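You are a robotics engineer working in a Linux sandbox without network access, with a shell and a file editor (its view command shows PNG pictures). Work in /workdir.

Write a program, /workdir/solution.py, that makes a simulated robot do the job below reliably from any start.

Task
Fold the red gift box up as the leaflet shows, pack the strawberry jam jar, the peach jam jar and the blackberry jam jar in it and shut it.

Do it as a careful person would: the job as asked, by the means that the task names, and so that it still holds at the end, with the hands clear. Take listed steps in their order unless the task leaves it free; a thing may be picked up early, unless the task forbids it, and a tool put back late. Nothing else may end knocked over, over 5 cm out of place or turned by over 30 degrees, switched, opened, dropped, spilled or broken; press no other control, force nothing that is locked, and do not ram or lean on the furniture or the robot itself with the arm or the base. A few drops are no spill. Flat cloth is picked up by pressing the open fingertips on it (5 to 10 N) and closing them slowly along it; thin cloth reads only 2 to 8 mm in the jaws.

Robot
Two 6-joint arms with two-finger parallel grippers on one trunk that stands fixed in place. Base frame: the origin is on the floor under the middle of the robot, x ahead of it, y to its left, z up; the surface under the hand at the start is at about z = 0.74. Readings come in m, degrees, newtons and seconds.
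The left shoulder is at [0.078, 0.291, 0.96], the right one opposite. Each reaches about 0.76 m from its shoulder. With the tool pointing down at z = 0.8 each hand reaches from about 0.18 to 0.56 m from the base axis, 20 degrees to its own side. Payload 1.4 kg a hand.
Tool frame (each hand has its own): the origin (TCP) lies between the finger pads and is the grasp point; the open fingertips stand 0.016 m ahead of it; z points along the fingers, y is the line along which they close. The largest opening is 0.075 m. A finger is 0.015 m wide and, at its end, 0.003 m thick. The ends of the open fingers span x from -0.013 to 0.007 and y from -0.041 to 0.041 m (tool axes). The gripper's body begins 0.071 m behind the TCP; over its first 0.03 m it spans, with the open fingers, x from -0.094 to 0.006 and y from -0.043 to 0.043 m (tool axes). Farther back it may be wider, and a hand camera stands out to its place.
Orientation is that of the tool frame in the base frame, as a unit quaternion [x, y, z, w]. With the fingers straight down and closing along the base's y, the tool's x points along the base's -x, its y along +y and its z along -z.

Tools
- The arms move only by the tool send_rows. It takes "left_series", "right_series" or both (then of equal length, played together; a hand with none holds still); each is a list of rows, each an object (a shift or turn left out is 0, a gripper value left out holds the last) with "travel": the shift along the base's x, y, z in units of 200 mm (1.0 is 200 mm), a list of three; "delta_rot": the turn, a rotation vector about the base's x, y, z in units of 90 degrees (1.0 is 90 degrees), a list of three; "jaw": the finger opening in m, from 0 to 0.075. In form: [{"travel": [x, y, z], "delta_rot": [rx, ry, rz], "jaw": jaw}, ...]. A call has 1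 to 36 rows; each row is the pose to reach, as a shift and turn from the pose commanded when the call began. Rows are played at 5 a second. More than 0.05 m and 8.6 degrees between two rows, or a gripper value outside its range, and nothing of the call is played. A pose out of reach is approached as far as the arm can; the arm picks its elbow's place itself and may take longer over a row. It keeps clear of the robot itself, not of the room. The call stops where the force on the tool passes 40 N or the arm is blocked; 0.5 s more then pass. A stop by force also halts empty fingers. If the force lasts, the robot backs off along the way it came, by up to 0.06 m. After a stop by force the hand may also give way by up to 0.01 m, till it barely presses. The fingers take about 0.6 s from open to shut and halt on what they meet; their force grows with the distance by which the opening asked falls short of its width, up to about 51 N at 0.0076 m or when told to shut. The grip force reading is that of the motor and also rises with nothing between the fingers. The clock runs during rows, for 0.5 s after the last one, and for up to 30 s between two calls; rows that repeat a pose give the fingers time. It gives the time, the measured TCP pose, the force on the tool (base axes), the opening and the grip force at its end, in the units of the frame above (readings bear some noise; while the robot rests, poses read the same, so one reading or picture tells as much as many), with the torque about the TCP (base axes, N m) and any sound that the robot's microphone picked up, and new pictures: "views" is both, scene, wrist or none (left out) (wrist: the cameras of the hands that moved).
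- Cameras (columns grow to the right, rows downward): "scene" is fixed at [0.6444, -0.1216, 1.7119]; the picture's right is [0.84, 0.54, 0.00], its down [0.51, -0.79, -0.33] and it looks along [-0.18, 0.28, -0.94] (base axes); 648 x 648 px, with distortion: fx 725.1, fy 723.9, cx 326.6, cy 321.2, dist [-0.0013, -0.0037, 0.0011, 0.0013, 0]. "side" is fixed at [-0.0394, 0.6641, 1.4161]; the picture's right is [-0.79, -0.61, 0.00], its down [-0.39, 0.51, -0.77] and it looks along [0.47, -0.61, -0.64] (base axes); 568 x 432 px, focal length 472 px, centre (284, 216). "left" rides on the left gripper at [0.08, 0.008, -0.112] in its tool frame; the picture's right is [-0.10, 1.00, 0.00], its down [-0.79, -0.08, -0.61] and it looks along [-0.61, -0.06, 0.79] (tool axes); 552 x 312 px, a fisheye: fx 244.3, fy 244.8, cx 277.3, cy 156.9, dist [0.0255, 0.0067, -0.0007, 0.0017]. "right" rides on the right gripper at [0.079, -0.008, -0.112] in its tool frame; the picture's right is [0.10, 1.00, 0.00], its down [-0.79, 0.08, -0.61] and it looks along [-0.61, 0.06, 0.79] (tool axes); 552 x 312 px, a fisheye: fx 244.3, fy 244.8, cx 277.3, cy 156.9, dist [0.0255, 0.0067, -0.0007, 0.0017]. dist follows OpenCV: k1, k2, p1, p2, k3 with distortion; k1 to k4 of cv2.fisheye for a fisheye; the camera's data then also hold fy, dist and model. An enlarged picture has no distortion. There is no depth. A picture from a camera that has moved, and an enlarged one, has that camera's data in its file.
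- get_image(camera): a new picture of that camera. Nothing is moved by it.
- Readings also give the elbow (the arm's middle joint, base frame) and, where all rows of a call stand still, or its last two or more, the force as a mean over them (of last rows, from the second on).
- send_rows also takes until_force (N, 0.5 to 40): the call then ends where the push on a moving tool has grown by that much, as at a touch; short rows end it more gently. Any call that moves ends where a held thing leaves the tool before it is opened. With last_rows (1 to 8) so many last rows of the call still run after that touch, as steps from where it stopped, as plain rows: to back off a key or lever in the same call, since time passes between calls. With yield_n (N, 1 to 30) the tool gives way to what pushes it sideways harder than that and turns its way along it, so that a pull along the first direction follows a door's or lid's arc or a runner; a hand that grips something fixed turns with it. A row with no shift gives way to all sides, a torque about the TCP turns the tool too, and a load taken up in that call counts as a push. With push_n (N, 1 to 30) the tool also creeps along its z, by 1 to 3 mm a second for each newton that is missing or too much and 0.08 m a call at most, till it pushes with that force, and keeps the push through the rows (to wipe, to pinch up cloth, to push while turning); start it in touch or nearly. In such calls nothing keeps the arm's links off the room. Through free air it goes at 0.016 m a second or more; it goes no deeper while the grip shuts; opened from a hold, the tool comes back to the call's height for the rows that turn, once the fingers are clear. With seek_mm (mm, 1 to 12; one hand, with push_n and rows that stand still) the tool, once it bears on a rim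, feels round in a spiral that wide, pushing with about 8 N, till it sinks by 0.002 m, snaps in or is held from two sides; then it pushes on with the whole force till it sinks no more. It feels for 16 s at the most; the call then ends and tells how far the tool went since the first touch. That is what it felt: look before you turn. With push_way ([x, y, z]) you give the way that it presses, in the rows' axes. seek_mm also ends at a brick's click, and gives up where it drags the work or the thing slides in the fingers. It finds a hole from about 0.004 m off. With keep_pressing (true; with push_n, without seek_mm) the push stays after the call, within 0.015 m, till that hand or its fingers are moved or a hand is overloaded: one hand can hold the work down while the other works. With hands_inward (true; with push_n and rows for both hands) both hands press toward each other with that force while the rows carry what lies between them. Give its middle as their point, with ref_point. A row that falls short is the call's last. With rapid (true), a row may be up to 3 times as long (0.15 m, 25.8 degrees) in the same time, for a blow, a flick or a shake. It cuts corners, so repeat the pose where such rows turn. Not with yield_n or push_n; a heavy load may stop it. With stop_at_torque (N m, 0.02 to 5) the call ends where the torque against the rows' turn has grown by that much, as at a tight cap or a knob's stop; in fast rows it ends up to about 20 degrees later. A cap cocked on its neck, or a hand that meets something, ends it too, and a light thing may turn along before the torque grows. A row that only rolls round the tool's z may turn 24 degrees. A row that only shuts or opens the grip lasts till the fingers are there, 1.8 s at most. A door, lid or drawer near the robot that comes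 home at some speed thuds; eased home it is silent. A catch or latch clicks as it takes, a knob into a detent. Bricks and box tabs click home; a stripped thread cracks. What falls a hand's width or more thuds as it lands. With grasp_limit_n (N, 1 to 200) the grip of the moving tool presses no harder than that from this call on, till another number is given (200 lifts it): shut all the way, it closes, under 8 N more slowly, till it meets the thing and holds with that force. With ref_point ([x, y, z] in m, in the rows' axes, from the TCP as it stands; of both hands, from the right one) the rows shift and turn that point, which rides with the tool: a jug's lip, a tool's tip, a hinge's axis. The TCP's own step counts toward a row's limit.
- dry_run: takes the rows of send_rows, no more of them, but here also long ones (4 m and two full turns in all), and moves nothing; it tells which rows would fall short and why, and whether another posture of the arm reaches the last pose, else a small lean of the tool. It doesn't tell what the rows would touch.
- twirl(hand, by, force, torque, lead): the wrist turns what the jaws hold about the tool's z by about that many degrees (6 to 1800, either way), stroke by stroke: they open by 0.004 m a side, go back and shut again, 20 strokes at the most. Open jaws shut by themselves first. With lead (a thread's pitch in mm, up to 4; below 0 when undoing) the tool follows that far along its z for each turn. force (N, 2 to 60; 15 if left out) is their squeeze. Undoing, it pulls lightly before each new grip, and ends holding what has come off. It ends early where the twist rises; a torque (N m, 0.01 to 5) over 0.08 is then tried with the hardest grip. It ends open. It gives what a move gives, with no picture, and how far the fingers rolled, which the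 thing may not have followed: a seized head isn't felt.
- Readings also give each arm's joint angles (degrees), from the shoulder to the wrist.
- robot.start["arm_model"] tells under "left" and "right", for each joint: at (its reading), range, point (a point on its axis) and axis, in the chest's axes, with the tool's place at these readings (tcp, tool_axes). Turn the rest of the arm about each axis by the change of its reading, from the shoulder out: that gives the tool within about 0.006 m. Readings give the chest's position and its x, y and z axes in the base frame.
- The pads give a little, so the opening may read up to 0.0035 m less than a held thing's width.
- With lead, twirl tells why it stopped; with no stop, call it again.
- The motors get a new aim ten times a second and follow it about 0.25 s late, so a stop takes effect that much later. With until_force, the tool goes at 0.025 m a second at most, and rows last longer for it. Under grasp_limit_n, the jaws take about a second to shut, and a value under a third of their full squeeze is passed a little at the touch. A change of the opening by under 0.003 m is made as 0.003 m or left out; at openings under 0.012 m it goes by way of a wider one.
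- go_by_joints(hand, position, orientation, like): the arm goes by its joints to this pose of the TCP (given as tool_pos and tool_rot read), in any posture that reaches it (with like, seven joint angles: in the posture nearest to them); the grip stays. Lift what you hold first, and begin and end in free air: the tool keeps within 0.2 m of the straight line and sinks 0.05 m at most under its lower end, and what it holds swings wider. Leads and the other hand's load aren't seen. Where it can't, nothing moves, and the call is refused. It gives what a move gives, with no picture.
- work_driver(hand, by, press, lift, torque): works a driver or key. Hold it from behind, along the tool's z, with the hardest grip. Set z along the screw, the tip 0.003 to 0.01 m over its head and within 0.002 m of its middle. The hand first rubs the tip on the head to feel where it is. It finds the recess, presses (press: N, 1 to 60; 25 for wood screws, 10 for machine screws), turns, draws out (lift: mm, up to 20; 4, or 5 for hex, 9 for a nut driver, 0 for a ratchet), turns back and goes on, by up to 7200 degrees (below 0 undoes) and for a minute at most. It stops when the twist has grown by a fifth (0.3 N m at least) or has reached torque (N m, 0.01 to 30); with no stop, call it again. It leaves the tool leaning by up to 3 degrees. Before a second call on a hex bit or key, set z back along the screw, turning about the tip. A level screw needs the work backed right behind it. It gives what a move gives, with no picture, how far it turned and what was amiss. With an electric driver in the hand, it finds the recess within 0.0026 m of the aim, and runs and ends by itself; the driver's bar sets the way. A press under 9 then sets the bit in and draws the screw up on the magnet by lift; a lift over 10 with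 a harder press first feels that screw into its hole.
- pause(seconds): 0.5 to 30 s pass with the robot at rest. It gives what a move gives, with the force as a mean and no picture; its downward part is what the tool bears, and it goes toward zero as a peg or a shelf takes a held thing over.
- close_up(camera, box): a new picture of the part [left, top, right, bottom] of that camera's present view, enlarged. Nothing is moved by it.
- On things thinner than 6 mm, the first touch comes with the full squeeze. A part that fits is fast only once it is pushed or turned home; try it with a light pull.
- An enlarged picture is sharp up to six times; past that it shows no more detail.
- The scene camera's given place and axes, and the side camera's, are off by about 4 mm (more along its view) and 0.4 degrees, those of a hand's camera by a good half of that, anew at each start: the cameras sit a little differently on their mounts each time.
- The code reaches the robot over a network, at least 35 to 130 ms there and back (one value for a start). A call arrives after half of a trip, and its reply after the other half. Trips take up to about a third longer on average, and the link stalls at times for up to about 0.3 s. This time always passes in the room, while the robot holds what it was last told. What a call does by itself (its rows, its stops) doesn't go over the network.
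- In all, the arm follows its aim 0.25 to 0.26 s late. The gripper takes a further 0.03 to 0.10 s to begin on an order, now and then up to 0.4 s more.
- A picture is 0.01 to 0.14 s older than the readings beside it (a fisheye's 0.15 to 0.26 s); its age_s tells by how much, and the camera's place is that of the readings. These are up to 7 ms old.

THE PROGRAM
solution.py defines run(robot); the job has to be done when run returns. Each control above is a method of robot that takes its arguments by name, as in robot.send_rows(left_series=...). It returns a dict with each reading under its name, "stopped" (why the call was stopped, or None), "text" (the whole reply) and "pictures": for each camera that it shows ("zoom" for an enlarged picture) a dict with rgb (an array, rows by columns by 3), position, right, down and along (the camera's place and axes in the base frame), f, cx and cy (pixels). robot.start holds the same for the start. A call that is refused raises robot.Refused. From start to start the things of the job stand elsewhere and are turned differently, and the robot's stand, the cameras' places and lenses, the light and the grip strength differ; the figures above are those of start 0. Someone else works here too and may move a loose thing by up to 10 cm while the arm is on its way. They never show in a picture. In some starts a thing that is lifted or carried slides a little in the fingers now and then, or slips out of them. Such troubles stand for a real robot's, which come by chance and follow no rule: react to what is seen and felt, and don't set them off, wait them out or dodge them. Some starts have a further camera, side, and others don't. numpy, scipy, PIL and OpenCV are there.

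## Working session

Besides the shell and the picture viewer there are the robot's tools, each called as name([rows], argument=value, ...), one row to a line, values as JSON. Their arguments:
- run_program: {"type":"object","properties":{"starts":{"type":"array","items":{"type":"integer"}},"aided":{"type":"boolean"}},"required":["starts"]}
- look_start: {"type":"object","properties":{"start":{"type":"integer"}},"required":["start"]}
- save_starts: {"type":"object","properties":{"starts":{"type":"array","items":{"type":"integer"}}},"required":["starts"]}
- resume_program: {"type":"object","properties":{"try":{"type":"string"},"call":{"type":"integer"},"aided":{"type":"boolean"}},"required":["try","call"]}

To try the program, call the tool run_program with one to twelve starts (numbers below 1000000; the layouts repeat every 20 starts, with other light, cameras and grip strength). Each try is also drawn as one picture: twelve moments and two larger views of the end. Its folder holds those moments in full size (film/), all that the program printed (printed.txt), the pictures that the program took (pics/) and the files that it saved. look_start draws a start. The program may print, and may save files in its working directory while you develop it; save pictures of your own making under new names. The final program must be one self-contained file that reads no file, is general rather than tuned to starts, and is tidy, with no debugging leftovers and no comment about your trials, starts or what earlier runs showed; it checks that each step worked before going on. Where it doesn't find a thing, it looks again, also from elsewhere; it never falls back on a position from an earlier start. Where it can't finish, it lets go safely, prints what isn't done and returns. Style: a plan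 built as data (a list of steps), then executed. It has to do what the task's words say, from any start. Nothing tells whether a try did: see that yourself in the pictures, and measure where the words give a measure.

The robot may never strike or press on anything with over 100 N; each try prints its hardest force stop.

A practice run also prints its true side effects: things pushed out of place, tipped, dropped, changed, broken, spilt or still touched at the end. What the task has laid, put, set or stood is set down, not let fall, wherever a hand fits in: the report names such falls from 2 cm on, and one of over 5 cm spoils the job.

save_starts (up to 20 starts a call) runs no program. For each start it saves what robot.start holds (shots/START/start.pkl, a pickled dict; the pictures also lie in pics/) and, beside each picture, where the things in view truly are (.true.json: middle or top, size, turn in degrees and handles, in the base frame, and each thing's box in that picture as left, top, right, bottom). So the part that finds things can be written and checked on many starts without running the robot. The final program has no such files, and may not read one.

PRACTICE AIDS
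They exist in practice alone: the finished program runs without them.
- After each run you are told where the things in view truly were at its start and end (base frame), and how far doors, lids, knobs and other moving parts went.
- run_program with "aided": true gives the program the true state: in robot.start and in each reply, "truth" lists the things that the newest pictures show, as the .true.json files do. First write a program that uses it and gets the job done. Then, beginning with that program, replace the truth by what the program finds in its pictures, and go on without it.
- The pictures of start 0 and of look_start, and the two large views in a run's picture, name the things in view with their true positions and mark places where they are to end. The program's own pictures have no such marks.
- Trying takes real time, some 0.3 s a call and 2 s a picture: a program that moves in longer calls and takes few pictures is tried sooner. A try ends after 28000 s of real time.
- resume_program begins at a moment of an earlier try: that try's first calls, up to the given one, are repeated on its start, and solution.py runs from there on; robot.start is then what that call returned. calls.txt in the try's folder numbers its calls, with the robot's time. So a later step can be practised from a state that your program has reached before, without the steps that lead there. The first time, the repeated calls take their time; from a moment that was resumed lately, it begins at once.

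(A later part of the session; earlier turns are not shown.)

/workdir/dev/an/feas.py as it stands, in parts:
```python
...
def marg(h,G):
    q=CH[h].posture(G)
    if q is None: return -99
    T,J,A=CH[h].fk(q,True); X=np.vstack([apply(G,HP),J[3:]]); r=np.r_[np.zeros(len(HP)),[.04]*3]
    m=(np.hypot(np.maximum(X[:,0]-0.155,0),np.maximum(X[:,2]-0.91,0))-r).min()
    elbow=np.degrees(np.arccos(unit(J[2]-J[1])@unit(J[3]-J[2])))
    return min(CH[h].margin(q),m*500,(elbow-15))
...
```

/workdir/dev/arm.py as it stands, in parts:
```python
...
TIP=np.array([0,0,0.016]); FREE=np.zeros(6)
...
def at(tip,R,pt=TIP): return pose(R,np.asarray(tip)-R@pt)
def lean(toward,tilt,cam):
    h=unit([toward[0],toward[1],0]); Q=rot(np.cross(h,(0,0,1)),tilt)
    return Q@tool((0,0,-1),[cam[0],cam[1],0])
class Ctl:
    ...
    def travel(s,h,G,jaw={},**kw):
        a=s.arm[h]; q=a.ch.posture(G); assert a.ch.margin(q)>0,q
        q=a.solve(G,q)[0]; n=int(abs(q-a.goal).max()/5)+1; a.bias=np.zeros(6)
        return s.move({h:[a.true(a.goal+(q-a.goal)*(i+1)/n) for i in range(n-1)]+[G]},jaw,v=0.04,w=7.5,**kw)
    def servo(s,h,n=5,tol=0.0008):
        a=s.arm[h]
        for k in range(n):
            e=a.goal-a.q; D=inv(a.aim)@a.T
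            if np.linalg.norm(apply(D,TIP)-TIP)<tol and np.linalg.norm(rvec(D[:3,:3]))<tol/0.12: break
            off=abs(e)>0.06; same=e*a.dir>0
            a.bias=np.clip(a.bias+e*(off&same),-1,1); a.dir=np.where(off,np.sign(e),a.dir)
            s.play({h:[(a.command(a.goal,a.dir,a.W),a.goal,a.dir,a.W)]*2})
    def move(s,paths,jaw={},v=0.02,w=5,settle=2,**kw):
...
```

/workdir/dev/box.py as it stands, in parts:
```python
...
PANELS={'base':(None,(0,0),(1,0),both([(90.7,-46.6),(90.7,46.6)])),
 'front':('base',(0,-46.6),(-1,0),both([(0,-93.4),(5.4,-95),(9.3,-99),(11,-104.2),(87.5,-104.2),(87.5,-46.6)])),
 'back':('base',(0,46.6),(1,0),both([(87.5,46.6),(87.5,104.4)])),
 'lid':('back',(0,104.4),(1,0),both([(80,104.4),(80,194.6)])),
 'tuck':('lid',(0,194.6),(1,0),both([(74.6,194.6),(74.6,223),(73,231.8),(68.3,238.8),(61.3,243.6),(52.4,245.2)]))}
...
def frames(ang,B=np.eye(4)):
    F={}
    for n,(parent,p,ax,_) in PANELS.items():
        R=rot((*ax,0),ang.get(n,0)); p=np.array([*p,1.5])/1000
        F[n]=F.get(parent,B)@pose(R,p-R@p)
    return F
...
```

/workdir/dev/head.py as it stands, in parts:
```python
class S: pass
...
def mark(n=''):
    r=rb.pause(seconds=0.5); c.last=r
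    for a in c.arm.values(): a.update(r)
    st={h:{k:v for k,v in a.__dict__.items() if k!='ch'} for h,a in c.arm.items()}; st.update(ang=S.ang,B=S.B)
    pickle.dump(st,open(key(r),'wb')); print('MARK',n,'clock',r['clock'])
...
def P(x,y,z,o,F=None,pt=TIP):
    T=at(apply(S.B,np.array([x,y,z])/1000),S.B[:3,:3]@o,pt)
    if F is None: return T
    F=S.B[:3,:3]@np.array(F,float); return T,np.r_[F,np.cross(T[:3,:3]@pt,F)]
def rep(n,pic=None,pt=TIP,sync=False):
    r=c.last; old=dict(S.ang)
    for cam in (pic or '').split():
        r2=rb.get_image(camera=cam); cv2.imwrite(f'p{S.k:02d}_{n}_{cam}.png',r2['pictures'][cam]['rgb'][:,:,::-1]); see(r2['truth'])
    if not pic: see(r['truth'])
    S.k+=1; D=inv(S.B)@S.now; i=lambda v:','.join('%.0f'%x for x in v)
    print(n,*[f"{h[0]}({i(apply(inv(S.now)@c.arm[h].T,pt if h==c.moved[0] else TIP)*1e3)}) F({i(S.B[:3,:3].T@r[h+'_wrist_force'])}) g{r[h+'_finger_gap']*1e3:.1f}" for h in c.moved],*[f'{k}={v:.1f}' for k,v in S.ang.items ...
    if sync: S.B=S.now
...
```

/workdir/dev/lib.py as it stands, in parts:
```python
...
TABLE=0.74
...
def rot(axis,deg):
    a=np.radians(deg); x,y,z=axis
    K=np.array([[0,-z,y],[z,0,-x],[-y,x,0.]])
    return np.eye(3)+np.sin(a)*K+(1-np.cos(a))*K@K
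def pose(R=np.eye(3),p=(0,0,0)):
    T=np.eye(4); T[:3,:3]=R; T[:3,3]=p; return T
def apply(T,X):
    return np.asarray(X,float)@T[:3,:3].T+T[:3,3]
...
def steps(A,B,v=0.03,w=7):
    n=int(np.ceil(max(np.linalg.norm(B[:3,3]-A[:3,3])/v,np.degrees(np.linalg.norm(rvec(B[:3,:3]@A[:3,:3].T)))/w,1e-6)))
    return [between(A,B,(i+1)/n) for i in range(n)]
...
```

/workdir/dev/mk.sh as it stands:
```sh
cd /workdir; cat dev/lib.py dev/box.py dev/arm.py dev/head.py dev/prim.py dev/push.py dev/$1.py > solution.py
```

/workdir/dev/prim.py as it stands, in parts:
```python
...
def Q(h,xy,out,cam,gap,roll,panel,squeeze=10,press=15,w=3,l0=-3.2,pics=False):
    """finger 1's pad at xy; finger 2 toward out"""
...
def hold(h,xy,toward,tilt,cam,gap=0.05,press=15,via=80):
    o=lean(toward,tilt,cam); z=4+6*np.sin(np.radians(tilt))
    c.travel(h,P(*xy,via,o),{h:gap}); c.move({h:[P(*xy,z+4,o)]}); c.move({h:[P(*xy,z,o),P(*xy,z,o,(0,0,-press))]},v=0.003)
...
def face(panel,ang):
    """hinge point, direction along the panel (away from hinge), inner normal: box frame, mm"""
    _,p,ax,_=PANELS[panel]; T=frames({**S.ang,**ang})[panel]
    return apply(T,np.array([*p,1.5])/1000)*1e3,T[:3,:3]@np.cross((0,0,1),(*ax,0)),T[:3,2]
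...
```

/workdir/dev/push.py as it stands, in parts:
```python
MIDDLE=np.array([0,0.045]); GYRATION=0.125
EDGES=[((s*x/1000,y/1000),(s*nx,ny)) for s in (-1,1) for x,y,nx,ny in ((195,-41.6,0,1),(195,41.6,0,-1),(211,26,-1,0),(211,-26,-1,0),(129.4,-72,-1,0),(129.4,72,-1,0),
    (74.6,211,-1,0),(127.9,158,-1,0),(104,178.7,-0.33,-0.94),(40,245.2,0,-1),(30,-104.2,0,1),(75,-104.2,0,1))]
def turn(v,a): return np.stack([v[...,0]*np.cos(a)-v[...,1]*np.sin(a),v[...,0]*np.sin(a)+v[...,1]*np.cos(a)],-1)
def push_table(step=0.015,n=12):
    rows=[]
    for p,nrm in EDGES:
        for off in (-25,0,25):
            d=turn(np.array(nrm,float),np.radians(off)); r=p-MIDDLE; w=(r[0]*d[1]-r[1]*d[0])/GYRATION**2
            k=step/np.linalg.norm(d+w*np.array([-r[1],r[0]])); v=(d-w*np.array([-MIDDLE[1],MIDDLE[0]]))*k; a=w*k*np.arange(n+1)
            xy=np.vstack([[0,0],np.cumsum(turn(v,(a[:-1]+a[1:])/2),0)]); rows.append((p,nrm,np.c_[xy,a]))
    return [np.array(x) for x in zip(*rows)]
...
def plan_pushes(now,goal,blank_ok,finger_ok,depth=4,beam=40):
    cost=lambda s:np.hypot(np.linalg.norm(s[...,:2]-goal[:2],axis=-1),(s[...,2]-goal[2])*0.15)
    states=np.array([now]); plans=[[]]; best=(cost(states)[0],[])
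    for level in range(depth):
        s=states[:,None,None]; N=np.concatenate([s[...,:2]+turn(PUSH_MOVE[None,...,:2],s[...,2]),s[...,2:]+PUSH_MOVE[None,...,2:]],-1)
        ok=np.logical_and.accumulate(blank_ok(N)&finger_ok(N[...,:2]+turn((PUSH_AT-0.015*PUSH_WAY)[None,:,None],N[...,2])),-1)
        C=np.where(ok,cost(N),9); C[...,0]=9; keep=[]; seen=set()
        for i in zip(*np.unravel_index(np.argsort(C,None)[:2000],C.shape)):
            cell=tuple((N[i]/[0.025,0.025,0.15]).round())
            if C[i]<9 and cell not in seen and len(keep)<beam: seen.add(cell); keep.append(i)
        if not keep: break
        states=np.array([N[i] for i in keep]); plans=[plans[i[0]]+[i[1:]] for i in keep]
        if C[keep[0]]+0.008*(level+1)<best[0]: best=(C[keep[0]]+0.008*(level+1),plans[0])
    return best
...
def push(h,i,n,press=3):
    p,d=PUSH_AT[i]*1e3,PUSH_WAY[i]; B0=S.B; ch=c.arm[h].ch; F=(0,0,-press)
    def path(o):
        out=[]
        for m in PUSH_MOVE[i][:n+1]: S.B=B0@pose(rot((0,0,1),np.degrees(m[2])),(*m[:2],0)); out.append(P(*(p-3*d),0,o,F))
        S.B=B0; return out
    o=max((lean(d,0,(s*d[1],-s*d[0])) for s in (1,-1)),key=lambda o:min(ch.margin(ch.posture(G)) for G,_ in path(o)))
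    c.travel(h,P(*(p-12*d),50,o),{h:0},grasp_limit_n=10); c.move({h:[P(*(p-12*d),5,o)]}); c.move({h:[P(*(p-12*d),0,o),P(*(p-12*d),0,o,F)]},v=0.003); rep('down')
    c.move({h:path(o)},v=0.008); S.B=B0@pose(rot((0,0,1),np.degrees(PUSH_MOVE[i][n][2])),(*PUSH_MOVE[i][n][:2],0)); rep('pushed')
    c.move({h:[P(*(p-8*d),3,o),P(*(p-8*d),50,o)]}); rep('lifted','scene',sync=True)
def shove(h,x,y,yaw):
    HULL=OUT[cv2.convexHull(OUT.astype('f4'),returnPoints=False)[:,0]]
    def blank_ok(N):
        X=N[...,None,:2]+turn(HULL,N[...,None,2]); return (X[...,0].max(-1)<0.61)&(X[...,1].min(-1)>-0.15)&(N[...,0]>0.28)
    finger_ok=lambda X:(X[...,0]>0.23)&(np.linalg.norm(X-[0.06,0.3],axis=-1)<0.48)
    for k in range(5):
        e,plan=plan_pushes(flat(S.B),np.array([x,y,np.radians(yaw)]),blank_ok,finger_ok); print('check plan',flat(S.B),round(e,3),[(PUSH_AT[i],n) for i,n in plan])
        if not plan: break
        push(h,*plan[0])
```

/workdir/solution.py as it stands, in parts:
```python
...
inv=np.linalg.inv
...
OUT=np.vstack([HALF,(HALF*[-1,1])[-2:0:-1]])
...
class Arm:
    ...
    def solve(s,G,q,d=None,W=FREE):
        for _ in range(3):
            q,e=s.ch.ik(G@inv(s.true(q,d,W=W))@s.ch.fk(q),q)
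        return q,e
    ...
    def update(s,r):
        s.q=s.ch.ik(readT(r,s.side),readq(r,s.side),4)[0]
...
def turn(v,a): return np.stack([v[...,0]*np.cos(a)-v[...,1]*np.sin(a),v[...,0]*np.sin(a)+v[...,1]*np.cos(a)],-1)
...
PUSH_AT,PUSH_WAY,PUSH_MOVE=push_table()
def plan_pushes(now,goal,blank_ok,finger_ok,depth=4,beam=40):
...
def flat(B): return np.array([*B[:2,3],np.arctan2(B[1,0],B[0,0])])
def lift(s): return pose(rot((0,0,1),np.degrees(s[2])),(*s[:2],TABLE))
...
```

run_program(starts=[10], aided=true)

```text
start 10: the program ran to its end; ended at 60 s after 25 calls; force stops 0; side effects: none; picture: runs/035_start10/film.png
truly, at the start (base frame, m): red gift box middle [0.349, 0.135, 0.741], turned -94.0 degrees; strawberry jam jar middle [0.284, -0.252, 0.761], turned -77.0 degrees; red gift box inside top [0.353, 0.135, 0.743], turned -94.0 degrees; peach jam jar middle [0.357, -0.235, 0.761], turned -77.0 degrees; blackberry jam jar middle [0.43, -0.218, 0.761], turned -77.0 degrees; tasting jar tray middle [0.357, -0.235, 0.746], turned -77.0 degrees; red gift box front wall middle [0.274, 0.14, 0.741], turned to 0.0 degrees (shut 90.0, open 0.0); red gift box right front ear middle [0.268, 0.033, 0.741], turned to -0.0 degrees (shut 90.0, open 0.0); red gift box right outer wall middle [0.341, 0.015, 0.741], turned to -0.0 degrees (shut 90.0, open 0.0); red gift box right inner wall middle [0.336, -0.049, 0.741], turned to -0.0 degrees (shut 90.0, open 0.0); red gift box back wall middle [0.425, 0.13, 0.741], turned to -0.0 degrees (shut 90.0, open 0.0); red gift box right wall top middle [0.338, -0.017, 0.741], turned to -0.0 degrees (shut 90.0, open 0.0); red gift box right back ear middle [0.415, 0.022, 0.741], turned to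 0.0 degrees (shut 90.0, open 0.0); red gift box left front ear middle [0.283, 0.247, 0.741], turned to -0.0 degrees (shut 90.0, open 0.0); red gift box left outer wall middle [0.358, 0.255, 0.741], turned to -0.0 degrees (shut 90.0, open 0.0); red gift box left back ear middle [0.43, 0.237, 0.741], turned to 0.0 degrees (shut 90.0, open 0.0)
truly, at the end (base frame, m): red gift box middle [0.341, 0.074, 0.742], turned -31.0 degrees; strawberry jam jar middle [0.284, -0.252, 0.761], turned -77.0 degrees; red gift box inside top [0.343, 0.078, 0.743], turned -31.0 degrees; peach jam jar middle [0.357, -0.235, 0.761], turned -77.0 degrees; blackberry jam jar middle [0.43, -0.218, 0.761], turned -77.0 degrees; red gift box right front ear middle [0.396, -0.044, 0.742], turned to -0.0 degrees (shut 90.0, open 0.0); red gift box front wall middle [0.303, 0.01, 0.742], turned to -0.1 degrees (shut 90.0, open 0.0); red gift box right outer wall middle [0.444, 0.013, 0.742], turned to -0.0 degrees (shut 90.0, open 0.0); red gift box right wall top middle [0.472, -0.003, 0.742], turned to 0.0 degrees (shut 90.0, open 0.0); red gift box right inner wall middle [0.499, -0.019, 0.742], turned to -0.0 degrees (shut 90.0, open 0.0); red gift box right back ear middle [0.471, 0.083, 0.742], turned to 0.1 degrees (shut 90.0, open 0.0); red gift box left front ear middle [0.211, 0.065, 0.742], turned to 0.0 degrees (shut 90.0, open 0.0); tasting jar tray middle [0.357, -0.235, 0.746], turned -77.0 degrees; red gift box back wall middle [0.38, 0.14, 0.742], turned to 0.0 degrees (shut 90.0, open 0.0); red gift box left outer wall middle [0.238, 0.135, 0.742], turned to 0.0 degrees (shut 90.0, open 0.0); red gift box left wall top middle [0.21, 0.152, 0.742], turned to 0.0 degrees (shut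 90.0, open 0.0)
truly, parts that move: red gift box front wall turns from 90 (shut) to 0 (open) degrees: 0 at the start, -0.1 to 0 on the way, -0.1 at the end; red gift box right front ear turns from 90 (shut) to 0 (open) degrees: -0 at the start, -0 to -0 on the way, -0 at the end; red gift box right outer wall turns from 90 (shut) to 0 (open) degrees: -0 at the start, -0 to -0 on the way, -0 at the end; red gift box right inner wall turns from 90 (shut) to 0 (open) degrees: -0 at the start, -0 to -0 on the way, -0 at the end; red gift box back wall turns from 90 (shut) to 0 (open) degrees: -0 at the start, -0 to -0 on the way, 0 at the end; red gift box right wall top turns from 90 (shut) to 0 (open) degrees: -0 at the start, -0 to -0 on the way, 0 at the end; red gift box right back ear turns from 90 (shut) to 0 (open) degrees: 0 at the start, 0 to 0.1 on the way, 0.1 at the end; red gift box left front ear turns from 90 (shut) to 0 (open) degrees: -0 at the start, -0 to -0 on the way, 0 at the end
check plan [ 0.349   0.135  -1.6406] 0.031 [(array([-0.195 ,  0.0416]), np.int64(12)), (array([0.1294, 0.072 ]), np.int64(7)), (array([ 0.03  , -0.1042]), np.int64(10))]
down l(-193,52,-0) F(2,1,8) g0.0 box -0,0,0,1,0 
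pushed l(-208,42,0) F(1,5,2) g0.0 box 21,-2,-6,2,0 
lifted l(-220,37,49) F(2,-1,-2) g0.0 box 21,-4,-4,2,0 
check plan [ 0.308   0.098  -1.0647] 0.032 [(array([ 0.075 , -0.1042]), np.int64(10)), (array([ 0.075 , -0.1042]), np.int64(11)), (array([-0.04  ,  0.2452]), np.int64(8))]
down l(72,-119,0) F(1,-0,8) g0.0 box 0,0,-0,2,0 
pushed l(99,-106,0) F(-13,0,7) g0.0 box -31,8,-14,2,0 
lifted l(130,-98,54) F(-3,0,-3) g0.0 box -28,10,-13,2,0 
check plan [ 0.367  0.125 -0.733] 0.021 [(array([-0.04  ,  0.2452]), np.int64(8)), (array([ 0.03  , -0.1042]), np.int64(10))]
down l(-45,258,-1) F(1,1,7) g0.0 box -0,0,0,2,0 
pushed l(-89,224,1) F(7,2,1) g0.0 box 7,13,-16,2,0 
lifted l(-109,218,50) F(2,1,-3) g0.0 box 7,13,-16,2,0 
check plan [ 0.351   0.097  -0.6109] 0.023 [(array([-0.04  ,  0.2452]), np.int64(5)), (array([ 0.03  , -0.1042]), np.int64(11))]
down l(-44,255,-0) F(-2,-1,7) g0.0 box 0,0,0,2,0 
pushed l(-66,245,1) F(4,2,2) g0.0 box 5,6,-10,2,0 
lifted l(-89,239,50) F(-1,-2,-2) g0.0 box 5,4,-10,2,0 
check plan [ 0.341   0.074  -0.5411] 0.021 [(array([ 0.075 , -0.1042]), np.int64(12)), (array([ 0.03  , -0.1042]), np.int64(3))]
ODD None ['row 13 (row 13: the arm would meet the other arm; short by 0.016 m and 0.0 degrees)']
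ABORT
```

```bash
cd /workdir; cat > /tmp/fitpush.py <<'EOF'
G={}; exec(open('/workdir/solution.py').read(),G); globals().update(G)
Sx=[(0.349,0.135,-1.6406),(0.308,0.098,-1.0647),(0.367,0.125,-0.733),(0.351,0.097,-0.6109),(0.341,0.074,-0.5411)]
HULL=OUT[cv2.convexHull(OUT.astype('f4'),returnPoints=False)[:,0]]
def blank_ok(N):
    X=N[...,None,:2]+turn(HULL,N[...,None,2]); return (X[...,0].max(-1)<0.61)&(X[...,1].min(-1)>-0.15)&(N[...,0]>0.28)
finger_ok=lambda X:(X[...,0]>0.23)&(np.linalg.norm(X-[0.06,0.3],axis=-1)<0.48)
D=[]
for a,b in zip(Sx,Sx[1:]):
    e,plan=plan_pushes(np.array(a),np.array([0.375,0.22,np.radians(-5)]),blank_ok,finger_ok); i,n=plan[0]
    rel=flat(inv(lift(np.array(a)))@lift(np.array(b))); print(PUSH_AT[i],i%3,n,PUSH_MOVE[i][n],rel); D.append((i,n,rel))
def sim(i,n,cc,my,mu):
    p=PUSH_AT[i].copy(); nr=PUSH_WAY[i]; t=np.array([-nr[1],nr[0]]); M=PUSH_MOVE[i][:n+1]; F=M[:,:2]+turn(p[None],M[:,2]); s=np.zeros(3); m=np.array([0,my])
    for u in np.diff(np.c_[np.interp(np.linspace(0,n,5*n+1),range(n+1),F[:,0]),np.interp(np.linspace(0,n,5*n+1),range(n+1),F[:,1])],axis=0):
        u=turn(u,-s[2]); r=p-m; J=np.array([-r[1],r[0]]); A=np.eye(2)+np.outer(J,J)/cc**2; f=np.linalg.solve(A,u)
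        if abs(f@t)>mu*(f@nr):
            f=nr+np.sign(f@t)*mu*t; f=f*max(0,u@nr)/((A@f)@nr); p=p+u-A@f
        w=J@f/cc**2; s+=np.r_[turn(f-w*np.array([-m[1],m[0]]),s[2]+w/2),w]
    return s,p
f=lambda x:np.concatenate([(sim(i,n,*x)[0]-rel)*[1,1,0.15] for i,n,rel in D])
for mu in (0.2,0.5,1):
    r=least_squares(f,[0.15,0.045,mu],diff_step=0.02); print(r.x,(r.fun*1e3).round(),[(sim(i,n,*r.x)[1]*1e3).round() for i,n,_ in D])
EOF
python3 /tmp/fitpush.py
```

```text
[-0.195   0.0416] 0 12 [ 0.0208 -0.0473  0.6477] [ 0.0398 -0.0383  0.5759]
[ 0.075  -0.1042] 0 10 [0.034  0.0711 0.5538] [0.005  0.0647 0.3317]
[-0.04    0.2452] 0 8 [ 0.0055 -0.0465  0.4008] [ 0.0068 -0.0315  0.1221]
[-0.04    0.2452] 0 5 [ 0.0013 -0.0293  0.2505] [ 0.005  -0.0246  0.0698]
[ 0.1338  0.0422 -0.0151] [  1.  -4.   5.  -3.   9.   9.   8. -25.  14.   2. -12.   7.] [array([-215.,   42.]), array([ 119., -104.]), array([-92., 245.]), array([-78., 245.])]
[ 0.1338  0.0422 -0.0151] [  1.  -4.   5.  -3.   9.   9.   8. -25.  14.   2. -12.   7.] [array([-215.,   42.]), array([ 119., -104.]), array([-92., 245.]), array([-78., 245.])]
[0.1419 0.0293 1.    ] [-14. -17.   4.  31.  12.  27. -11. -21.  35. -10.  -8.  23.] [array([-195.,   42.]), array([  75., -104.]), array([-40., 245.]), array([-40., 245.])]
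```

```bash
cd /workdir; python3 - <<'EOF'
s=open('dev/push.py').read()
s=s.replace("GYRATION=0.125","GYRATION=0.135").replace("(-25,0,25)","(-18,0,18)")
s=s.replace("out.append(P(*(p-3*d),0,o,F))","out.append(P(*(p-3*d),0.5,o))").replace("for G,_ in path(o)","for G in path(o)")
s=s.replace("c.move({h:[P(*(p-12*d),0,o),P(*(p-12*d),0,o,F)]},v=0.003)","c.move({h:[P(*(p-12*d),0.5,o)]},v=0.003)")
s=s.replace("c.move({h:path(o)},v=0.008);","c.move({h:path(o)},v=0.008,settle=3);")
open('dev/push.py','w').write(s)
s=open('dev/e13.py').read()
s=s.replace("    shove(","    park('right'); shove(")
open('dev/e13.py','w').write(s)
open('dev/prim.py','a').write('''def park(h):
    s=1 if h=='left' else -1; c.travel(h,pose(lean((1,0),0,(-1,0)),(0.3,s*0.42,0.97)))
''')
EOF
sh dev/mk.sh e13; python3 dev/dry.py
```

```text
dry ok, calls 47
check plan [ 0.349   0.135  -1.6406] 0.037 [(array([-0.195 ,  0.0416]), np.int64(9)), (array([0.1294, 0.072 ]), np.int64(11)), (array([ 0.075 , -0.1042]), np.int64(10)), (array([-0.104 ,  0.1787]), np.int64(4))]
check plan [ 0.3073  0.1214 -1.1755] 0.029 [(array([0.1294, 0.072 ]), np.int64(11)), (array([ 0.075 , -0.1042]), np.int64(10)), (array([-0.104 ,  0.1787]), np.int64(4))]
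check plan [ 0.281   0.2244 -0.7196] 0.021 [(array([ 0.075 , -0.1042]), np.int64(10)), (array([-0.104 ,  0.1787]), np.int64(4))]
check plan [ 0.3556  0.2693 -0.2151] 0.013 [(array([-0.104 ,  0.1787]), np.int64(4))]
check plan [ 0.3711  0.2214 -0.0736] 0.005 []
```

run_program(starts=[10], aided=true)

```text
start 10: the program ran to its end; ended at 43 s after 16 calls; force stops 0; side effects: none; picture: runs/036_start10/film.png
truly, at the start (base frame, m): red gift box middle [0.349, 0.135, 0.741], turned -94.0 degrees; strawberry jam jar middle [0.284, -0.252, 0.761], turned -77.0 degrees; red gift box inside top [0.353, 0.135, 0.743], turned -94.0 degrees; peach jam jar middle [0.357, -0.235, 0.761], turned -77.0 degrees; blackberry jam jar middle [0.43, -0.218, 0.761], turned -77.0 degrees; tasting jar tray middle [0.357, -0.235, 0.746], turned -77.0 degrees; red gift box front wall middle [0.274, 0.14, 0.741], turned to 0.0 degrees (shut 90.0, open 0.0); red gift box right front ear middle [0.268, 0.033, 0.741], turned to -0.0 degrees (shut 90.0, open 0.0); red gift box right outer wall middle [0.341, 0.015, 0.741], turned to -0.0 degrees (shut 90.0, open 0.0); red gift box right inner wall middle [0.336, -0.049, 0.741], turned to -0.0 degrees (shut 90.0, open 0.0); red gift box back wall middle [0.425, 0.13, 0.741], turned to -0.0 degrees (shut 90.0, open 0.0); red gift box right wall top middle [0.338, -0.017, 0.741], turned to -0.0 degrees (shut 90.0, open 0.0); red gift box right back ear middle [0.415, 0.022, 0.741], turned to 0.0 degrees (shut 90.0, open 0.0); red gift box left front ear middle [0.283, 0.247, 0.741], turned to -0.0 degrees (shut 90.0, open 0.0); red gift box left outer wall middle [0.358, 0.255, 0.741], turned to -0.0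 degrees (shut 90.0, open 0.0); red gift box left back ear middle [0.43, 0.237, 0.741], turned to 0.0 degrees (shut 90.0, open 0.0)
truly, at the end (base frame, m): red gift box middle [0.277, 0.185, 0.742], turned -48.0 degrees; strawberry jam jar middle [0.284, -0.252, 0.761], turned -77.0 degrees; red gift box inside top [0.28, 0.187, 0.743], turned -48.0 degrees; peach jam jar middle [0.357, -0.235, 0.761], turned -77.0 degrees; blackberry jam jar middle [0.43, -0.218, 0.761], turned -77.0 degrees; red gift box front wall middle [0.221, 0.134, 0.742], turned to 0.0 degrees (shut 90.0, open 0.0); red gift box left front ear middle [0.15, 0.214, 0.742], turned to 0.0 degrees (shut 90.0, open 0.0); red gift box left outer wall middle [0.196, 0.273, 0.742], turned to 0.0 degrees (shut 90.0, open 0.0); red gift box right front ear middle [0.295, 0.055, 0.742], turned to 0.0 degrees (shut 90.0, open 0.0); red gift box left wall top middle [0.174, 0.297, 0.742], turned to 0.0 degrees (shut 90.0, open 0.0); red gift box back wall middle [0.333, 0.236, 0.742], turned to -0.0 degrees (shut 90.0, open 0.0); red gift box right outer wall middle [0.358, 0.096, 0.742], turned to 0.0 degrees (shut 90.0, open 0.0); red gift box left back ear middle [0.259, 0.314, 0.742], turned to 0.0 degrees (shut 90.0, open 0.0); red gift box left inner wall middle [0.153, 0.321, 0.742], turned to -0.0 degrees (shut 90.0, open 0.0); red gift box right wall top middle [0.38, 0.072, 0.742], turned to -0.0 degrees (shut 90.0, open 0.0); red gift box right back ear middle [0.404, 0.155, 0.742], turned to 0.0 degrees (shut 90.0, open 0.0)
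truly, parts that move: red gift box front wall turns from 90 (shut) to 0 (open) degrees: 0 at the start, 0 to 0 on the way, 0 at the end; red gift box right front ear turns from 90 (shut) to 0 (open) degrees: -0 at the start, -0 to -0 on the way, 0 at the end; red gift box right outer wall turns from 90 (shut) to 0 (open) degrees: -0 at the start, -0 to -0 on the way, 0 at the end; red gift box right inner wall turns from 90 (shut) to 0 (open) degrees: -0 at the start, -0 to -0 on the way, -0 at the end; red gift box back wall turns from 90 (shut) to 0 (open) degrees: -0 at the start, -0 to -0 on the way, -0 at the end; red gift box right wall top turns from 90 (shut) to 0 (open) degrees: -0 at the start, -0 to -0 on the way, -0 at the end; red gift box right back ear turns from 90 (shut) to 0 (open) degrees: 0 at the start, 0 to 0 on the way, 0 at the end; red gift box left front ear turns from 90 (shut) to 0 (open) degrees: -0 at the start, -0 to -0 on the way, 0 at the end
check plan [ 0.349   0.135  -1.6406] 0.037 [(array([-0.195 ,  0.0416]), np.int64(9)), (array([0.1294, 0.072 ]), np.int64(11)), (array([ 0.075 , -0.1042]), np.int64(10)), (array([-0.104 ,  0.1787]), np.int64(4))]
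down l(-194,52,-1) F(0,0,4) g0.0 box -0,0,0,1,0 
pushed l(-206,44,0) F(0,2,-2) g0.0 box 12,-1,0,2,0 
lifted l(-206,52,49) F(0,-0,-3) g0.0 box 12,-1,0,2,0 
check plan [ 0.311   0.11   -1.1694] 0.029 [(array([0.1294, 0.072 ]), np.int64(11)), (array([ 0.075 , -0.1042]), np.int64(10)), (array([-0.104 ,  0.1787]), np.int64(6))]
down l(137,69,-0) F(-0,0,4) g0.0 box -0,0,-0,2,0 
pushed l(106,110,-0) F(5,2,-0) g0.0 box 13,-26,-7,2,0 
lifted l(112,112,52) F(-1,0,-2) g0.0 box 13,-26,-7,2,0 
check plan [ 0.277   0.185  -0.8378] 0.153 []
MARK  clock 37.5
ODD stopped in row 3 (left hand): the arm was blocked (arm near the robot's body); the commanded pose is now the measured one []
ABORT
```

```bash
cd /workdir; python3 - <<'EOF'
s=open('dev/push.py').read()
s=s.replace("(-18,0,18)","(0,)")
s=s.replace("((195,-41.6,0,1),(195,41.6,0,-1),(211,26,-1,0),(211,-26,-1,0),(129.4,-72,-1,0),(129.4,72,-1,0),\n    (74.6,211,-1,0),(127.9,158,-1,0),(104,178.7,-0.33,-0.94),(40,245.2,0,-1),(30,-104.2,0,1),(75,-104.2,0,1))",
 "((185,-42.1,0,1),(185,42.1,0,-1),(211,22,-1,0),(211,-22,-1,0),(129.4,-66,-1,0),(129.4,66,-1,0),\n    (74.6,207,-1,0),(100,180.1,-0.33,-0.94),(30,245.2,0,-1),(10,245.2,0,-1),(28,-104.2,0,1),(55,-104.2,0,1),(82,-104.2,0,1))")
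s=s.replace("ok=np.logical_and.accumulate(blank_ok(N)&","ok=np.logical_and.accumulate((blank_ok(N)>floor)&").replace("    states=np.array([now]);","    floor=min(0,blank_ok(now))-0.002; states=np.array([now]);")
s=s.replace("return (X[...,0].max(-1)<0.61)&(X[...,1].min(-1)>-0.15)&(N[...,0]>0.28)","return np.min([0.61-X[...,0].max(-1),X[...,1].min(-1)+0.15,N[...,0]-0.28],0)")
s=s.replace("for k in range(5):","for k in range(7):")
open('dev/push.py','w').write(s)
EOF
sh dev/mk.sh e13; python3 dev/dry.py
```

```text
dry ok, calls 48
check plan [ 0.349   0.135  -1.6406] 0.039 [(array([0.1294, 0.066 ]), np.int64(12)), (array([-0.185 ,  0.0421]), np.int64(10)), (array([ 0.185 , -0.0421]), np.int64(12)), (array([-0.1   ,  0.1801]), np.int64(6))]
check plan [ 0.344   0.2995 -1.4402] 0.031 [(array([-0.185 ,  0.0421]), np.int64(10)), (array([ 0.185 , -0.0421]), np.int64(12)), (array([-0.1   ,  0.1801]), np.int64(6))]
check plan [ 0.3055  0.258  -0.9112] 0.023 [(array([ 0.185 , -0.0421]), np.int64(12)), (array([-0.1   ,  0.1801]), np.int64(6))]
check plan [ 0.3612  0.291  -0.3043] 0.015 [(array([-0.1   ,  0.1801]), np.int64(6))]
check plan [ 0.3799  0.2159 -0.1029] 0.007 []
```

run_program(starts=[10], aided=true)

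```text
start 10: the program ran to its end; ended at 146 s after 68 calls; force stops 0; side effects: none; picture: runs/037_start10/film.png
truly, at the start (base frame, m): red gift box middle [0.349, 0.135, 0.741], turned -94.0 degrees; strawberry jam jar middle [0.284, -0.252, 0.761], turned -77.0 degrees; red gift box inside top [0.353, 0.135, 0.743], turned -94.0 degrees; peach jam jar middle [0.357, -0.235, 0.761], turned -77.0 degrees; blackberry jam jar middle [0.43, -0.218, 0.761], turned -77.0 degrees; tasting jar tray middle [0.357, -0.235, 0.746], turned -77.0 degrees; red gift box front wall middle [0.274, 0.14, 0.741], turned to 0.0 degrees (shut 90.0, open 0.0); red gift box right front ear middle [0.268, 0.033, 0.741], turned to -0.0 degrees (shut 90.0, open 0.0); red gift box right outer wall middle [0.341, 0.015, 0.741], turned to -0.0 degrees (shut 90.0, open 0.0); red gift box right inner wall middle [0.336, -0.049, 0.741], turned to -0.0 degrees (shut 90.0, open 0.0); red gift box back wall middle [0.425, 0.13, 0.741], turned to -0.0 degrees (shut 90.0, open 0.0); red gift box right wall top middle [0.338, -0.017, 0.741], turned to -0.0 degrees (shut 90.0, open 0.0); red gift box right back ear middle [0.415, 0.022, 0.741], turned to 0.0 degrees (shut 90.0, open 0.0); red gift box left front ear middle [0.283, 0.247, 0.741], turned to -0.0 degrees (shut 90.0, open 0.0); red gift box left outer wall middle [0.358, 0.255, 0.741], turned to -0.0 degrees (shut 90.0, open 0.0); red gift box left back ear middle [0.43, 0.237, 0.741], turned to 0.0 degrees (shut 90.0, open 0.0)
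truly, at the end (base frame, m): red gift box middle [0.37, 0.271, 0.742], turned -10.0 degrees; strawberry jam jar middle [0.284, -0.252, 0.761], turned -77.0 degrees; red gift box inside top [0.371, 0.275, 0.743], turned -10.0 degrees; peach jam jar middle [0.357, -0.235, 0.761], turned -77.0 degrees; blackberry jam jar middle [0.43, -0.218, 0.761], turned -77.0 degrees; red gift box front wall middle [0.361, 0.221, 0.77], turned to 81.7 degrees (shut 90.0, open 0.0); red gift box left front ear middle [0.255, 0.24, 0.769], turned to -1.4 degrees (shut 90.0, open 0.0); red gift box left outer wall middle [0.252, 0.292, 0.742], turned to 0.0 degrees (shut 90.0, open 0.0); red gift box right front ear middle [0.467, 0.202, 0.769], turned to -1.4 degrees (shut 90.0, open 0.0); red gift box back wall middle [0.383, 0.345, 0.741], turned to 0.1 degrees (shut 90.0, open 0.0); red gift box left wall top middle [0.22, 0.298, 0.742], turned to -0.0 degrees (shut 90.0, open 0.0); red gift box left back ear middle [0.277, 0.363, 0.742], turned to 0.2 degrees (shut 90.0, open 0.0); red gift box left inner wall middle [0.189, 0.304, 0.742], turned to 0.0 degrees (shut 90.0, open 0.0); red gift box right outer wall middle [0.488, 0.249, 0.742], turned to -0.0 degrees (shut 90.0, open 0.0); red gift box right back ear middle [0.489, 0.324, 0.742], turned to 0.1 degrees (shut 90.0, open 0.0); red gift box right wall top middle [0.52, 0.244, 0.742], turned to 0.0 degrees (shut 90.0, open 0.0)
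truly, parts that move: red gift box front wall turns from 90 (shut) to 0 (open) degrees: 0 at the start, -0.1 to 143.8 on the way, 81.7 at the end; red gift box right front ear turns from 90 (shut) to 0 (open) degrees: -0 at the start, -14.8 to -0 on the way, -1.4 at the end; red gift box right outer wall turns from 90 (shut) to 0 (open) degrees: -0 at the start, -0 to 0.1 on the way, -0 at the end; red gift box right inner wall turns from 90 (shut) to 0 (open) degrees: -0 at the start, -0 to -0 on the way, 0 at the end; red gift box back wall turns from 90 (shut) to 0 (open) degrees: -0 at the start, -0 to 0.2 on the way, 0.1 at the end; red gift box right wall top turns from 90 (shut) to 0 (open) degrees: -0 at the start, -0 to -0 on the way, 0 at the end; red gift box right back ear turns from 90 (shut) to 0 (open) degrees: 0 at the start, -0.1 to 0.1 on the way, 0.1 at the end; red gift box left front ear turns from 90 (shut) to 0 (open) degrees: -0 at the start, -14.8 to -0 on the way, -1.4 at the end
nt64(7)), (array([ 0.055 , -0.1042]), np.int64(12)), (array([ 0.055 , -0.1042]), np.int64(4))]
down l(-106,190,-0) F(1,-0,2) g0.3 box 0,0,-0,2,0 
pushed l(-110,179,0) F(3,3,-2) g0.3 box 7,4,1,2,0 
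lifted l(-110,186,48) F(-1,-0,-2) g0.3 box 8,4,1,2,0 
check plan [ 0.287   0.049  -0.6632] 0.023 [(array([ 0.055 , -0.1042]), np.int64(12)), (array([ 0.055 , -0.1042]), np.int64(4))]
down l(51,-119,-0) F(1,-2,5) g0.3 box -0,0,0,2,0 
pushed l(71,-108,-0) F(5,-2,-1) g0.3 box -15,2,-1,2,0 
lifted l(74,-115,52) F(0,-1,-1) g0.3 box -15,3,-1,2,0 
check plan [ 0.352   0.176  -0.2443] 0.017 [(array([ 0.055 , -0.1042]), np.int64(4))]
down l(51,-116,-0) F(1,1,5) g0.3 box 0,-0,0,2,0 
pushed l(57,-110,-0) F(4,-2,-1) g0.3 box -4,1,-0,2,0 
lifted l(58,-114,49) F(-2,0,-2) g0.3 box -4,1,-0,2,0 
check plan [ 0.363   0.224  -0.1047] 0.013 []
MARK  clock 73.2
press l(-24,-42,5) F(-3,2,16) g68.3 box 0,0,-0,2,0 
squeeze l(-24,-49,4) F(-1,-1,17) g56.1 box 0,-2,-0,2,0 
roll12 S6.3 l(-24,-48,4) F(1,-2,14) g55.8 front=14.3 box 0,-2,-0,1,0 
roll27 S6.4 l(-24,-48,5) F(-1,-2,16) g54.8 front=29.1 box 0,-2,-0,1,0 
roll42 S6.0 l(-24,-47,5) F(-3,-3,17) g54.5 front=44.0 box 0,-2,-0,1,0 
roll55 S7.7 l(-24,-47,5) F(-3,-2,17) g54.1 front=57.0 box 0,-2,-0,1,0 
open l(-26,-48,6) F(2,2,-2) g74.9 front=24.8 box 0,-2,-0,2,0 
MARK  clock 104.1
straddle l(-23,-82,24) F(2,-4,-1) g30.0 box 0,7,-1,2,0 
pinch l(-23,-83,29) F(-0,-3,-1) g2.6 front=37.6 box 1,14,-1,2,0 
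MARK  clock 115.4
to70 l(-22,-69,41) F(0,-4,12) g3.0 front=63.7 box -3,15,-1,1,0 
to100 l(-22,-39,46) F(-7,1,21) g2.6 front=100.2 box 0,0,-0,1,0 
to125 l(-23,-22,37) F(-4,2,13) g2.6 front=126.7 box 1,0,-0,1,0 
to145 l(-23,-12,29) F(-2,-1,11) g3.0 front=142.4 ear_fL=-10.4 ear_fR=-10.4 box 2,-4,-0,1,0 
MARK  clock 129.1
opened l(-24,-20,26) F(1,2,5) g8.3 front=140.1 ear_fL=-9.5 ear_fR=-9.5 box 0,-0,-0,1,0 
opened l(-24,-23,26) F(2,2,5) g14.5 front=137.5 ear_fL=-5.1 ear_fR=-5.1 box 0,-0,-0,1,0 
opened l(-24,-25,26) F(2,2,4) g20.1 front=136.8 ear_fL=-3.4 ear_fR=-3.4 box 0,-0,-0,1,0 
opened l(-24,-29,23) F(2,-1,4) g30.4 front=135.6 ear_fL=-1.8 ear_fR=-1.8 box 0,-0,-0,1,0 
push155 l(-24,-28,23) F(-1,-1,11) g30.4 front=138.1 ear_fL=-4.1 ear_fR=-4.1 box 0,-0,-0,1,0 
push160 l(-24,-28,21) F(-3,-2,16) g30.4 front=139.7 ear_fL=-6.6 ear_fR=-6.6 box 0,-0,-0,1,0 
push165 l(-24,-28,21) F(-4,-2,19) g30.4 front=141.6 ear_fL=-9.9 ear_fR=-9.9 box 0,-0,-0,1,0 
free l(-25,-45,122) F(-1,1,-3) g50.2 front=81.7 ear_fL=-1.4 ear_fR=-1.4 box 1,24,-2,2,0 
MARK  clock 145.8
```

```bash
cd /workdir
grep -n pause runs/037_start10/calls.txt
cat > /tmp/f3.py <<'EOF'
exec(open('/workdir/dev/an/feas.py').read().split("if __name__")[0])
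def PP(B,x,y,z,o,pt=TIP): return at(apply(B,np.array([x,y,z])/1000),B[:3,:3]@o,pt)
def back(B,psi,x=0):
    o=lambda l,psi=0:rot((1,0,0),l)@lean((1,0),psi,(-1,0))
    P=[PP(B,x,220,4,o(0)),PP(B,x,205,20,o(55)),PP(B,x,235,35,o(-50,psi))]
    for a,l,t in ((45,10,25),(90,10,25),(120,5,20),(143,0,7)):
        p=apply(frames({'back':a,'lid':l,'tuck':t})['tuck'],[x/1000,0.225,0])*1e3; P.append(PP(B,*p,o(a+l+t-90,psi),np.zeros(3)))
    return [round(marg('left',G)) for G in P]
def holder(B):
    return max((round(min(marg('right',PP(B,x,5,z,lean((0,1),t,(0,-1)))) for z in (5,75))),t,x) for t in (20,28,35) for x in (-40,0,40))
for x,y in ((0.34,0.1),(0.34,0.16),(0.38,0.1),(0.38,0.16),(0.38,0.22),(0.43,0.1),(0.43,0.16),(0.43,0.22)):
    for yaw in (-25,-12,0):
        B=pose(rot((0,0,1),yaw),(x,y,.74)); print(x,y,yaw,max([(min(back(B,p,xx)),p,xx,back(B,p,xx)) for p in (20,30,40) for xx in (-30,0,30)]),holder(B))
EOF
python3 /tmp/f3.py | tail -24
```

```text
32:32 73.2 s pause
47:47 104.1 s pause
52:52 115.4 s pause
57:57 129.1 s pause
68:68 145.8 s pause
0.34 0.1 -25 (8, 30, 30, [42, 33, 33, 60, 43, 18, 8]) (68, 35, 40)
0.34 0.1 -12 (12, 40, 30, [49, 35, 28, 39, 34, 22, 12]) (62, 35, 40)
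0.34 0.1 0 (-19, 40, 0, [43, 31, 10, 15, 20, 0, -19]) (65, 35, 0)
0.34 0.16 -25 (8, 30, 30, [42, 34, 16, 58, 43, 18, 8]) (55, 35, 0)
0.34 0.16 -12 (18, 40, 30, [49, 33, 28, 40, 34, 22, 18]) (53, 35, 0)
0.34 0.16 0 (7, 40, 30, [55, 35, 25, 30, 33, 22, 7]) (49, 35, 0)
0.38 0.1 -25 (24, 30, 30, [34, 33, 27, 59, 49, 28, 24]) (63, 35, 0)
0.38 0.1 -12 (19, 40, 30, [43, 34, 29, 48, 42, 24, 19]) (60, 35, 0)
0.38 0.1 0 (-20, 40, -30, [47, 30, 15, 20, 24, 1, -20]) (65, 35, -40)
0.38 0.16 -25 (22, 40, 30, [34, 34, 28, 60, 47, 28, 22]) (48, 35, -40)
0.38 0.16 -12 (21, 40, 30, [42, 33, 28, 49, 45, 25, 21]) (50, 35, -40)
0.38 0.16 0 (11, 40, 30, [49, 35, 28, 40, 40, 24, 11]) (49, 35, -40)
0.38 0.22 -25 (7, 40, 30, [32, 36, 7, 57, 39, 32, 24]) (22, 35, -40)
0.38 0.22 -12 (21, 40, 30, [40, 33, 28, 53, 45, 26, 21]) (25, 35, -40)
0.38 0.22 0 (22, 40, 0, [51, 33, 28, 35, 38, 24, 22]) (24, 35, -40)
0.43 0.1 -25 (22, 40, 0, [25, 33, 28, 65, 51, 28, 22]) (56, 35, -40)
0.43 0.1 -12 (21, 40, 30, [32, 27, 30, 60, 44, 25, 21]) (55, 35, -40)
0.43 0.1 0 (-99, 40, 30, [42, 14, 33, 50, 39, 7, -99]) (53, 35, -40)
0.43 0.16 -25 (22, 40, -30, [34, 35, 23, 60, 42, 29, 22]) (36, 35, -40)
0.43 0.16 -12 (21, 40, 30, [31, 33, 28, 61, 48, 26, 21]) (36, 35, -40)
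0.43 0.16 0 (15, 40, 30, [40, 30, 30, 51, 42, 24, 15]) (34, 35, -40)
0.43 0.22 -25 (-99, 40, 30, [-99, 37, -99, 58, 48, 36, 28]) (-8, 35, -40)
0.43 0.22 -12 (22, 40, 30, [26, 34, 28, 64, 53, 29, 22]) (-1, 35, -40)
0.43 0.22 0 (21, 40, 30, [37, 33, 28, 54, 46, 25, 21]) (-9, 35, -40)
```

```bash
cd /workdir; cat >> dev/prim.py <<'EOF'
LEN={'front':57.6,'tuck':50.6,'innerL':55.3,'innerR':55.3}
def total(panel,ang): return ang.get(panel,0)+total(PANELS[panel][0],ang) if panel else 0
class Grip:
    """a pinch on a flap: s along the crease (box axis), r from it; upright is the hand when the flap stands"""
    def __init__(g,h,panel,s,r,upright): g.h,g.panel,g.s,g.r,g.up=h,panel,s,r,upright; g.ax=np.array([*PANELS[panel][2],0.])
    def __call__(g,ang,F=None,r=None,theta=None,off=0):
        A={**{k:0 for k in S.ang},**ang}; p,u,n=face(g.panel,A); th=total(g.panel,A) if theta is None else theta
        return P(*(p+abs(g.ax)*g.s+u*(g.r if r is None else r)+n*off),rot(g.ax,th-90)@g.up,F,np.zeros(3))
    def take(g,rest,theta=40,gap=0.024):
        h=g.h; L=LEN[g.panel]; A={g.panel:rest}; G=g(A,r=L-14,theta=theta,off=-1); back=G@pose(p=(0,0,-0.045))
        c.travel(h,pose(back[:3,:3],back[:3,3]+[0,0,0.03]),{h:gap},grasp_limit_n=200); c.move({h:[back,G@pose(p=(0,0,-0.035))]}); c.servo(h); c.move({h:[G]},v=0.008); rep('straddle')
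        c.move({h:[g({g.panel:theta-3},theta=theta)]},jaw={h:0.012},v=0.005); rep('lifted')
        c.move({h:[g({g.panel:theta})]},jaw={h:0},grasp_limit_n=30,settle=5); rep('pinch')
    def carry(g,ang,x,y,yaw,dz=0.003):
        B0=S.B; B1=pose(rot((0,0,1),yaw),(x,y,TABLE)); path=[]
        for B in [B0]+steps(B0,B1,0.015,5): S.B=pose(p=(0,0,dz))@B; path.append(g(ang))
        S.B=B1; c.move({g.h:path+[g(ang)]}); rep('carried')
    def release(g,ang,gap=0.02,by=0.05):
        h=g.h; c.move({h:[g(ang)]}); c.move({h:[g(ang)]},jaw={h:gap},grasp_limit_n=200,settle=3); c.move({h:[g(ang)@pose(p=(0,0,-by))]}); rep('released','scene',sync=True)
EOF
cat > dev/e14.py <<'EOF'
def main():
    h='left'; cam=(-1,0)
    g=Grip(h,'front',-22,44,lean((1,0),25,cam))
    c.move({h:[g({'front':a}) for a in range(135,79,-5)]},w=4); rep('back',sync=True)
    g.carry({'front':82},0.385,0.17,-13); g.release({'front':80}); mark()
    c.travel(h,P(20,215,70,lean((0,1),0,cam)))
    o,pt,xy=Q(h,(20,190),(0,1),cam,0.062,(15,35,55),'tuck')
    c.move({h:[P(20,200,50,o(30),pt=pt)]}); rep('up',sync=True)
    hold('right',(-20,5),(0,1),28,(0,-1),0.06,15); rep('hold'); mark()
    g=Grip(h,'tuck',20,30,lean((1,0),40,cam)); g.take(S.ang['tuck']); mark()
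    A=lambda a:{'back':a,'lid':np.interp(a,[0,15,100,143],[0,10,10,0]),'tuck':np.interp(a,[0,15,100,143],[40,27,27,7])}
    for a0,a1 in ((0,20),(20,50),(50,85)):
        c.move({h:[g(A(a)) for a in np.linspace(a0,a1,8)]},w=4); rep(f'to{a1}')
    a=R.aim; c.move({'right':[a,a@pose(p=(0,0,-0.09))]}); park('right'); c.moved=[h]; rep('alone'); mark()
    for a0,a1 in ((85,105),(105,125),(125,135),(135,143)):
        c.move({h:[g(A(a),(0,0,-3)) for a in np.linspace(a0,a1,6)]},w=4); rep(f'to{a1}')
    c.move({h:[g(A(a)) for a in np.linspace(143,85,10)]+[g({'back':82,'tuck':25})]},w=4); rep('back','scene',sync=True); mark()
    g.carry({'back':82,'tuck':25},0.37,0.12,-85); g.release({'back':80,'tuck':25}); mark()
EOF
sh dev/mk.sh e14; python3 dev/dry.py 129.1
```

```text
dry ok, calls 37
```

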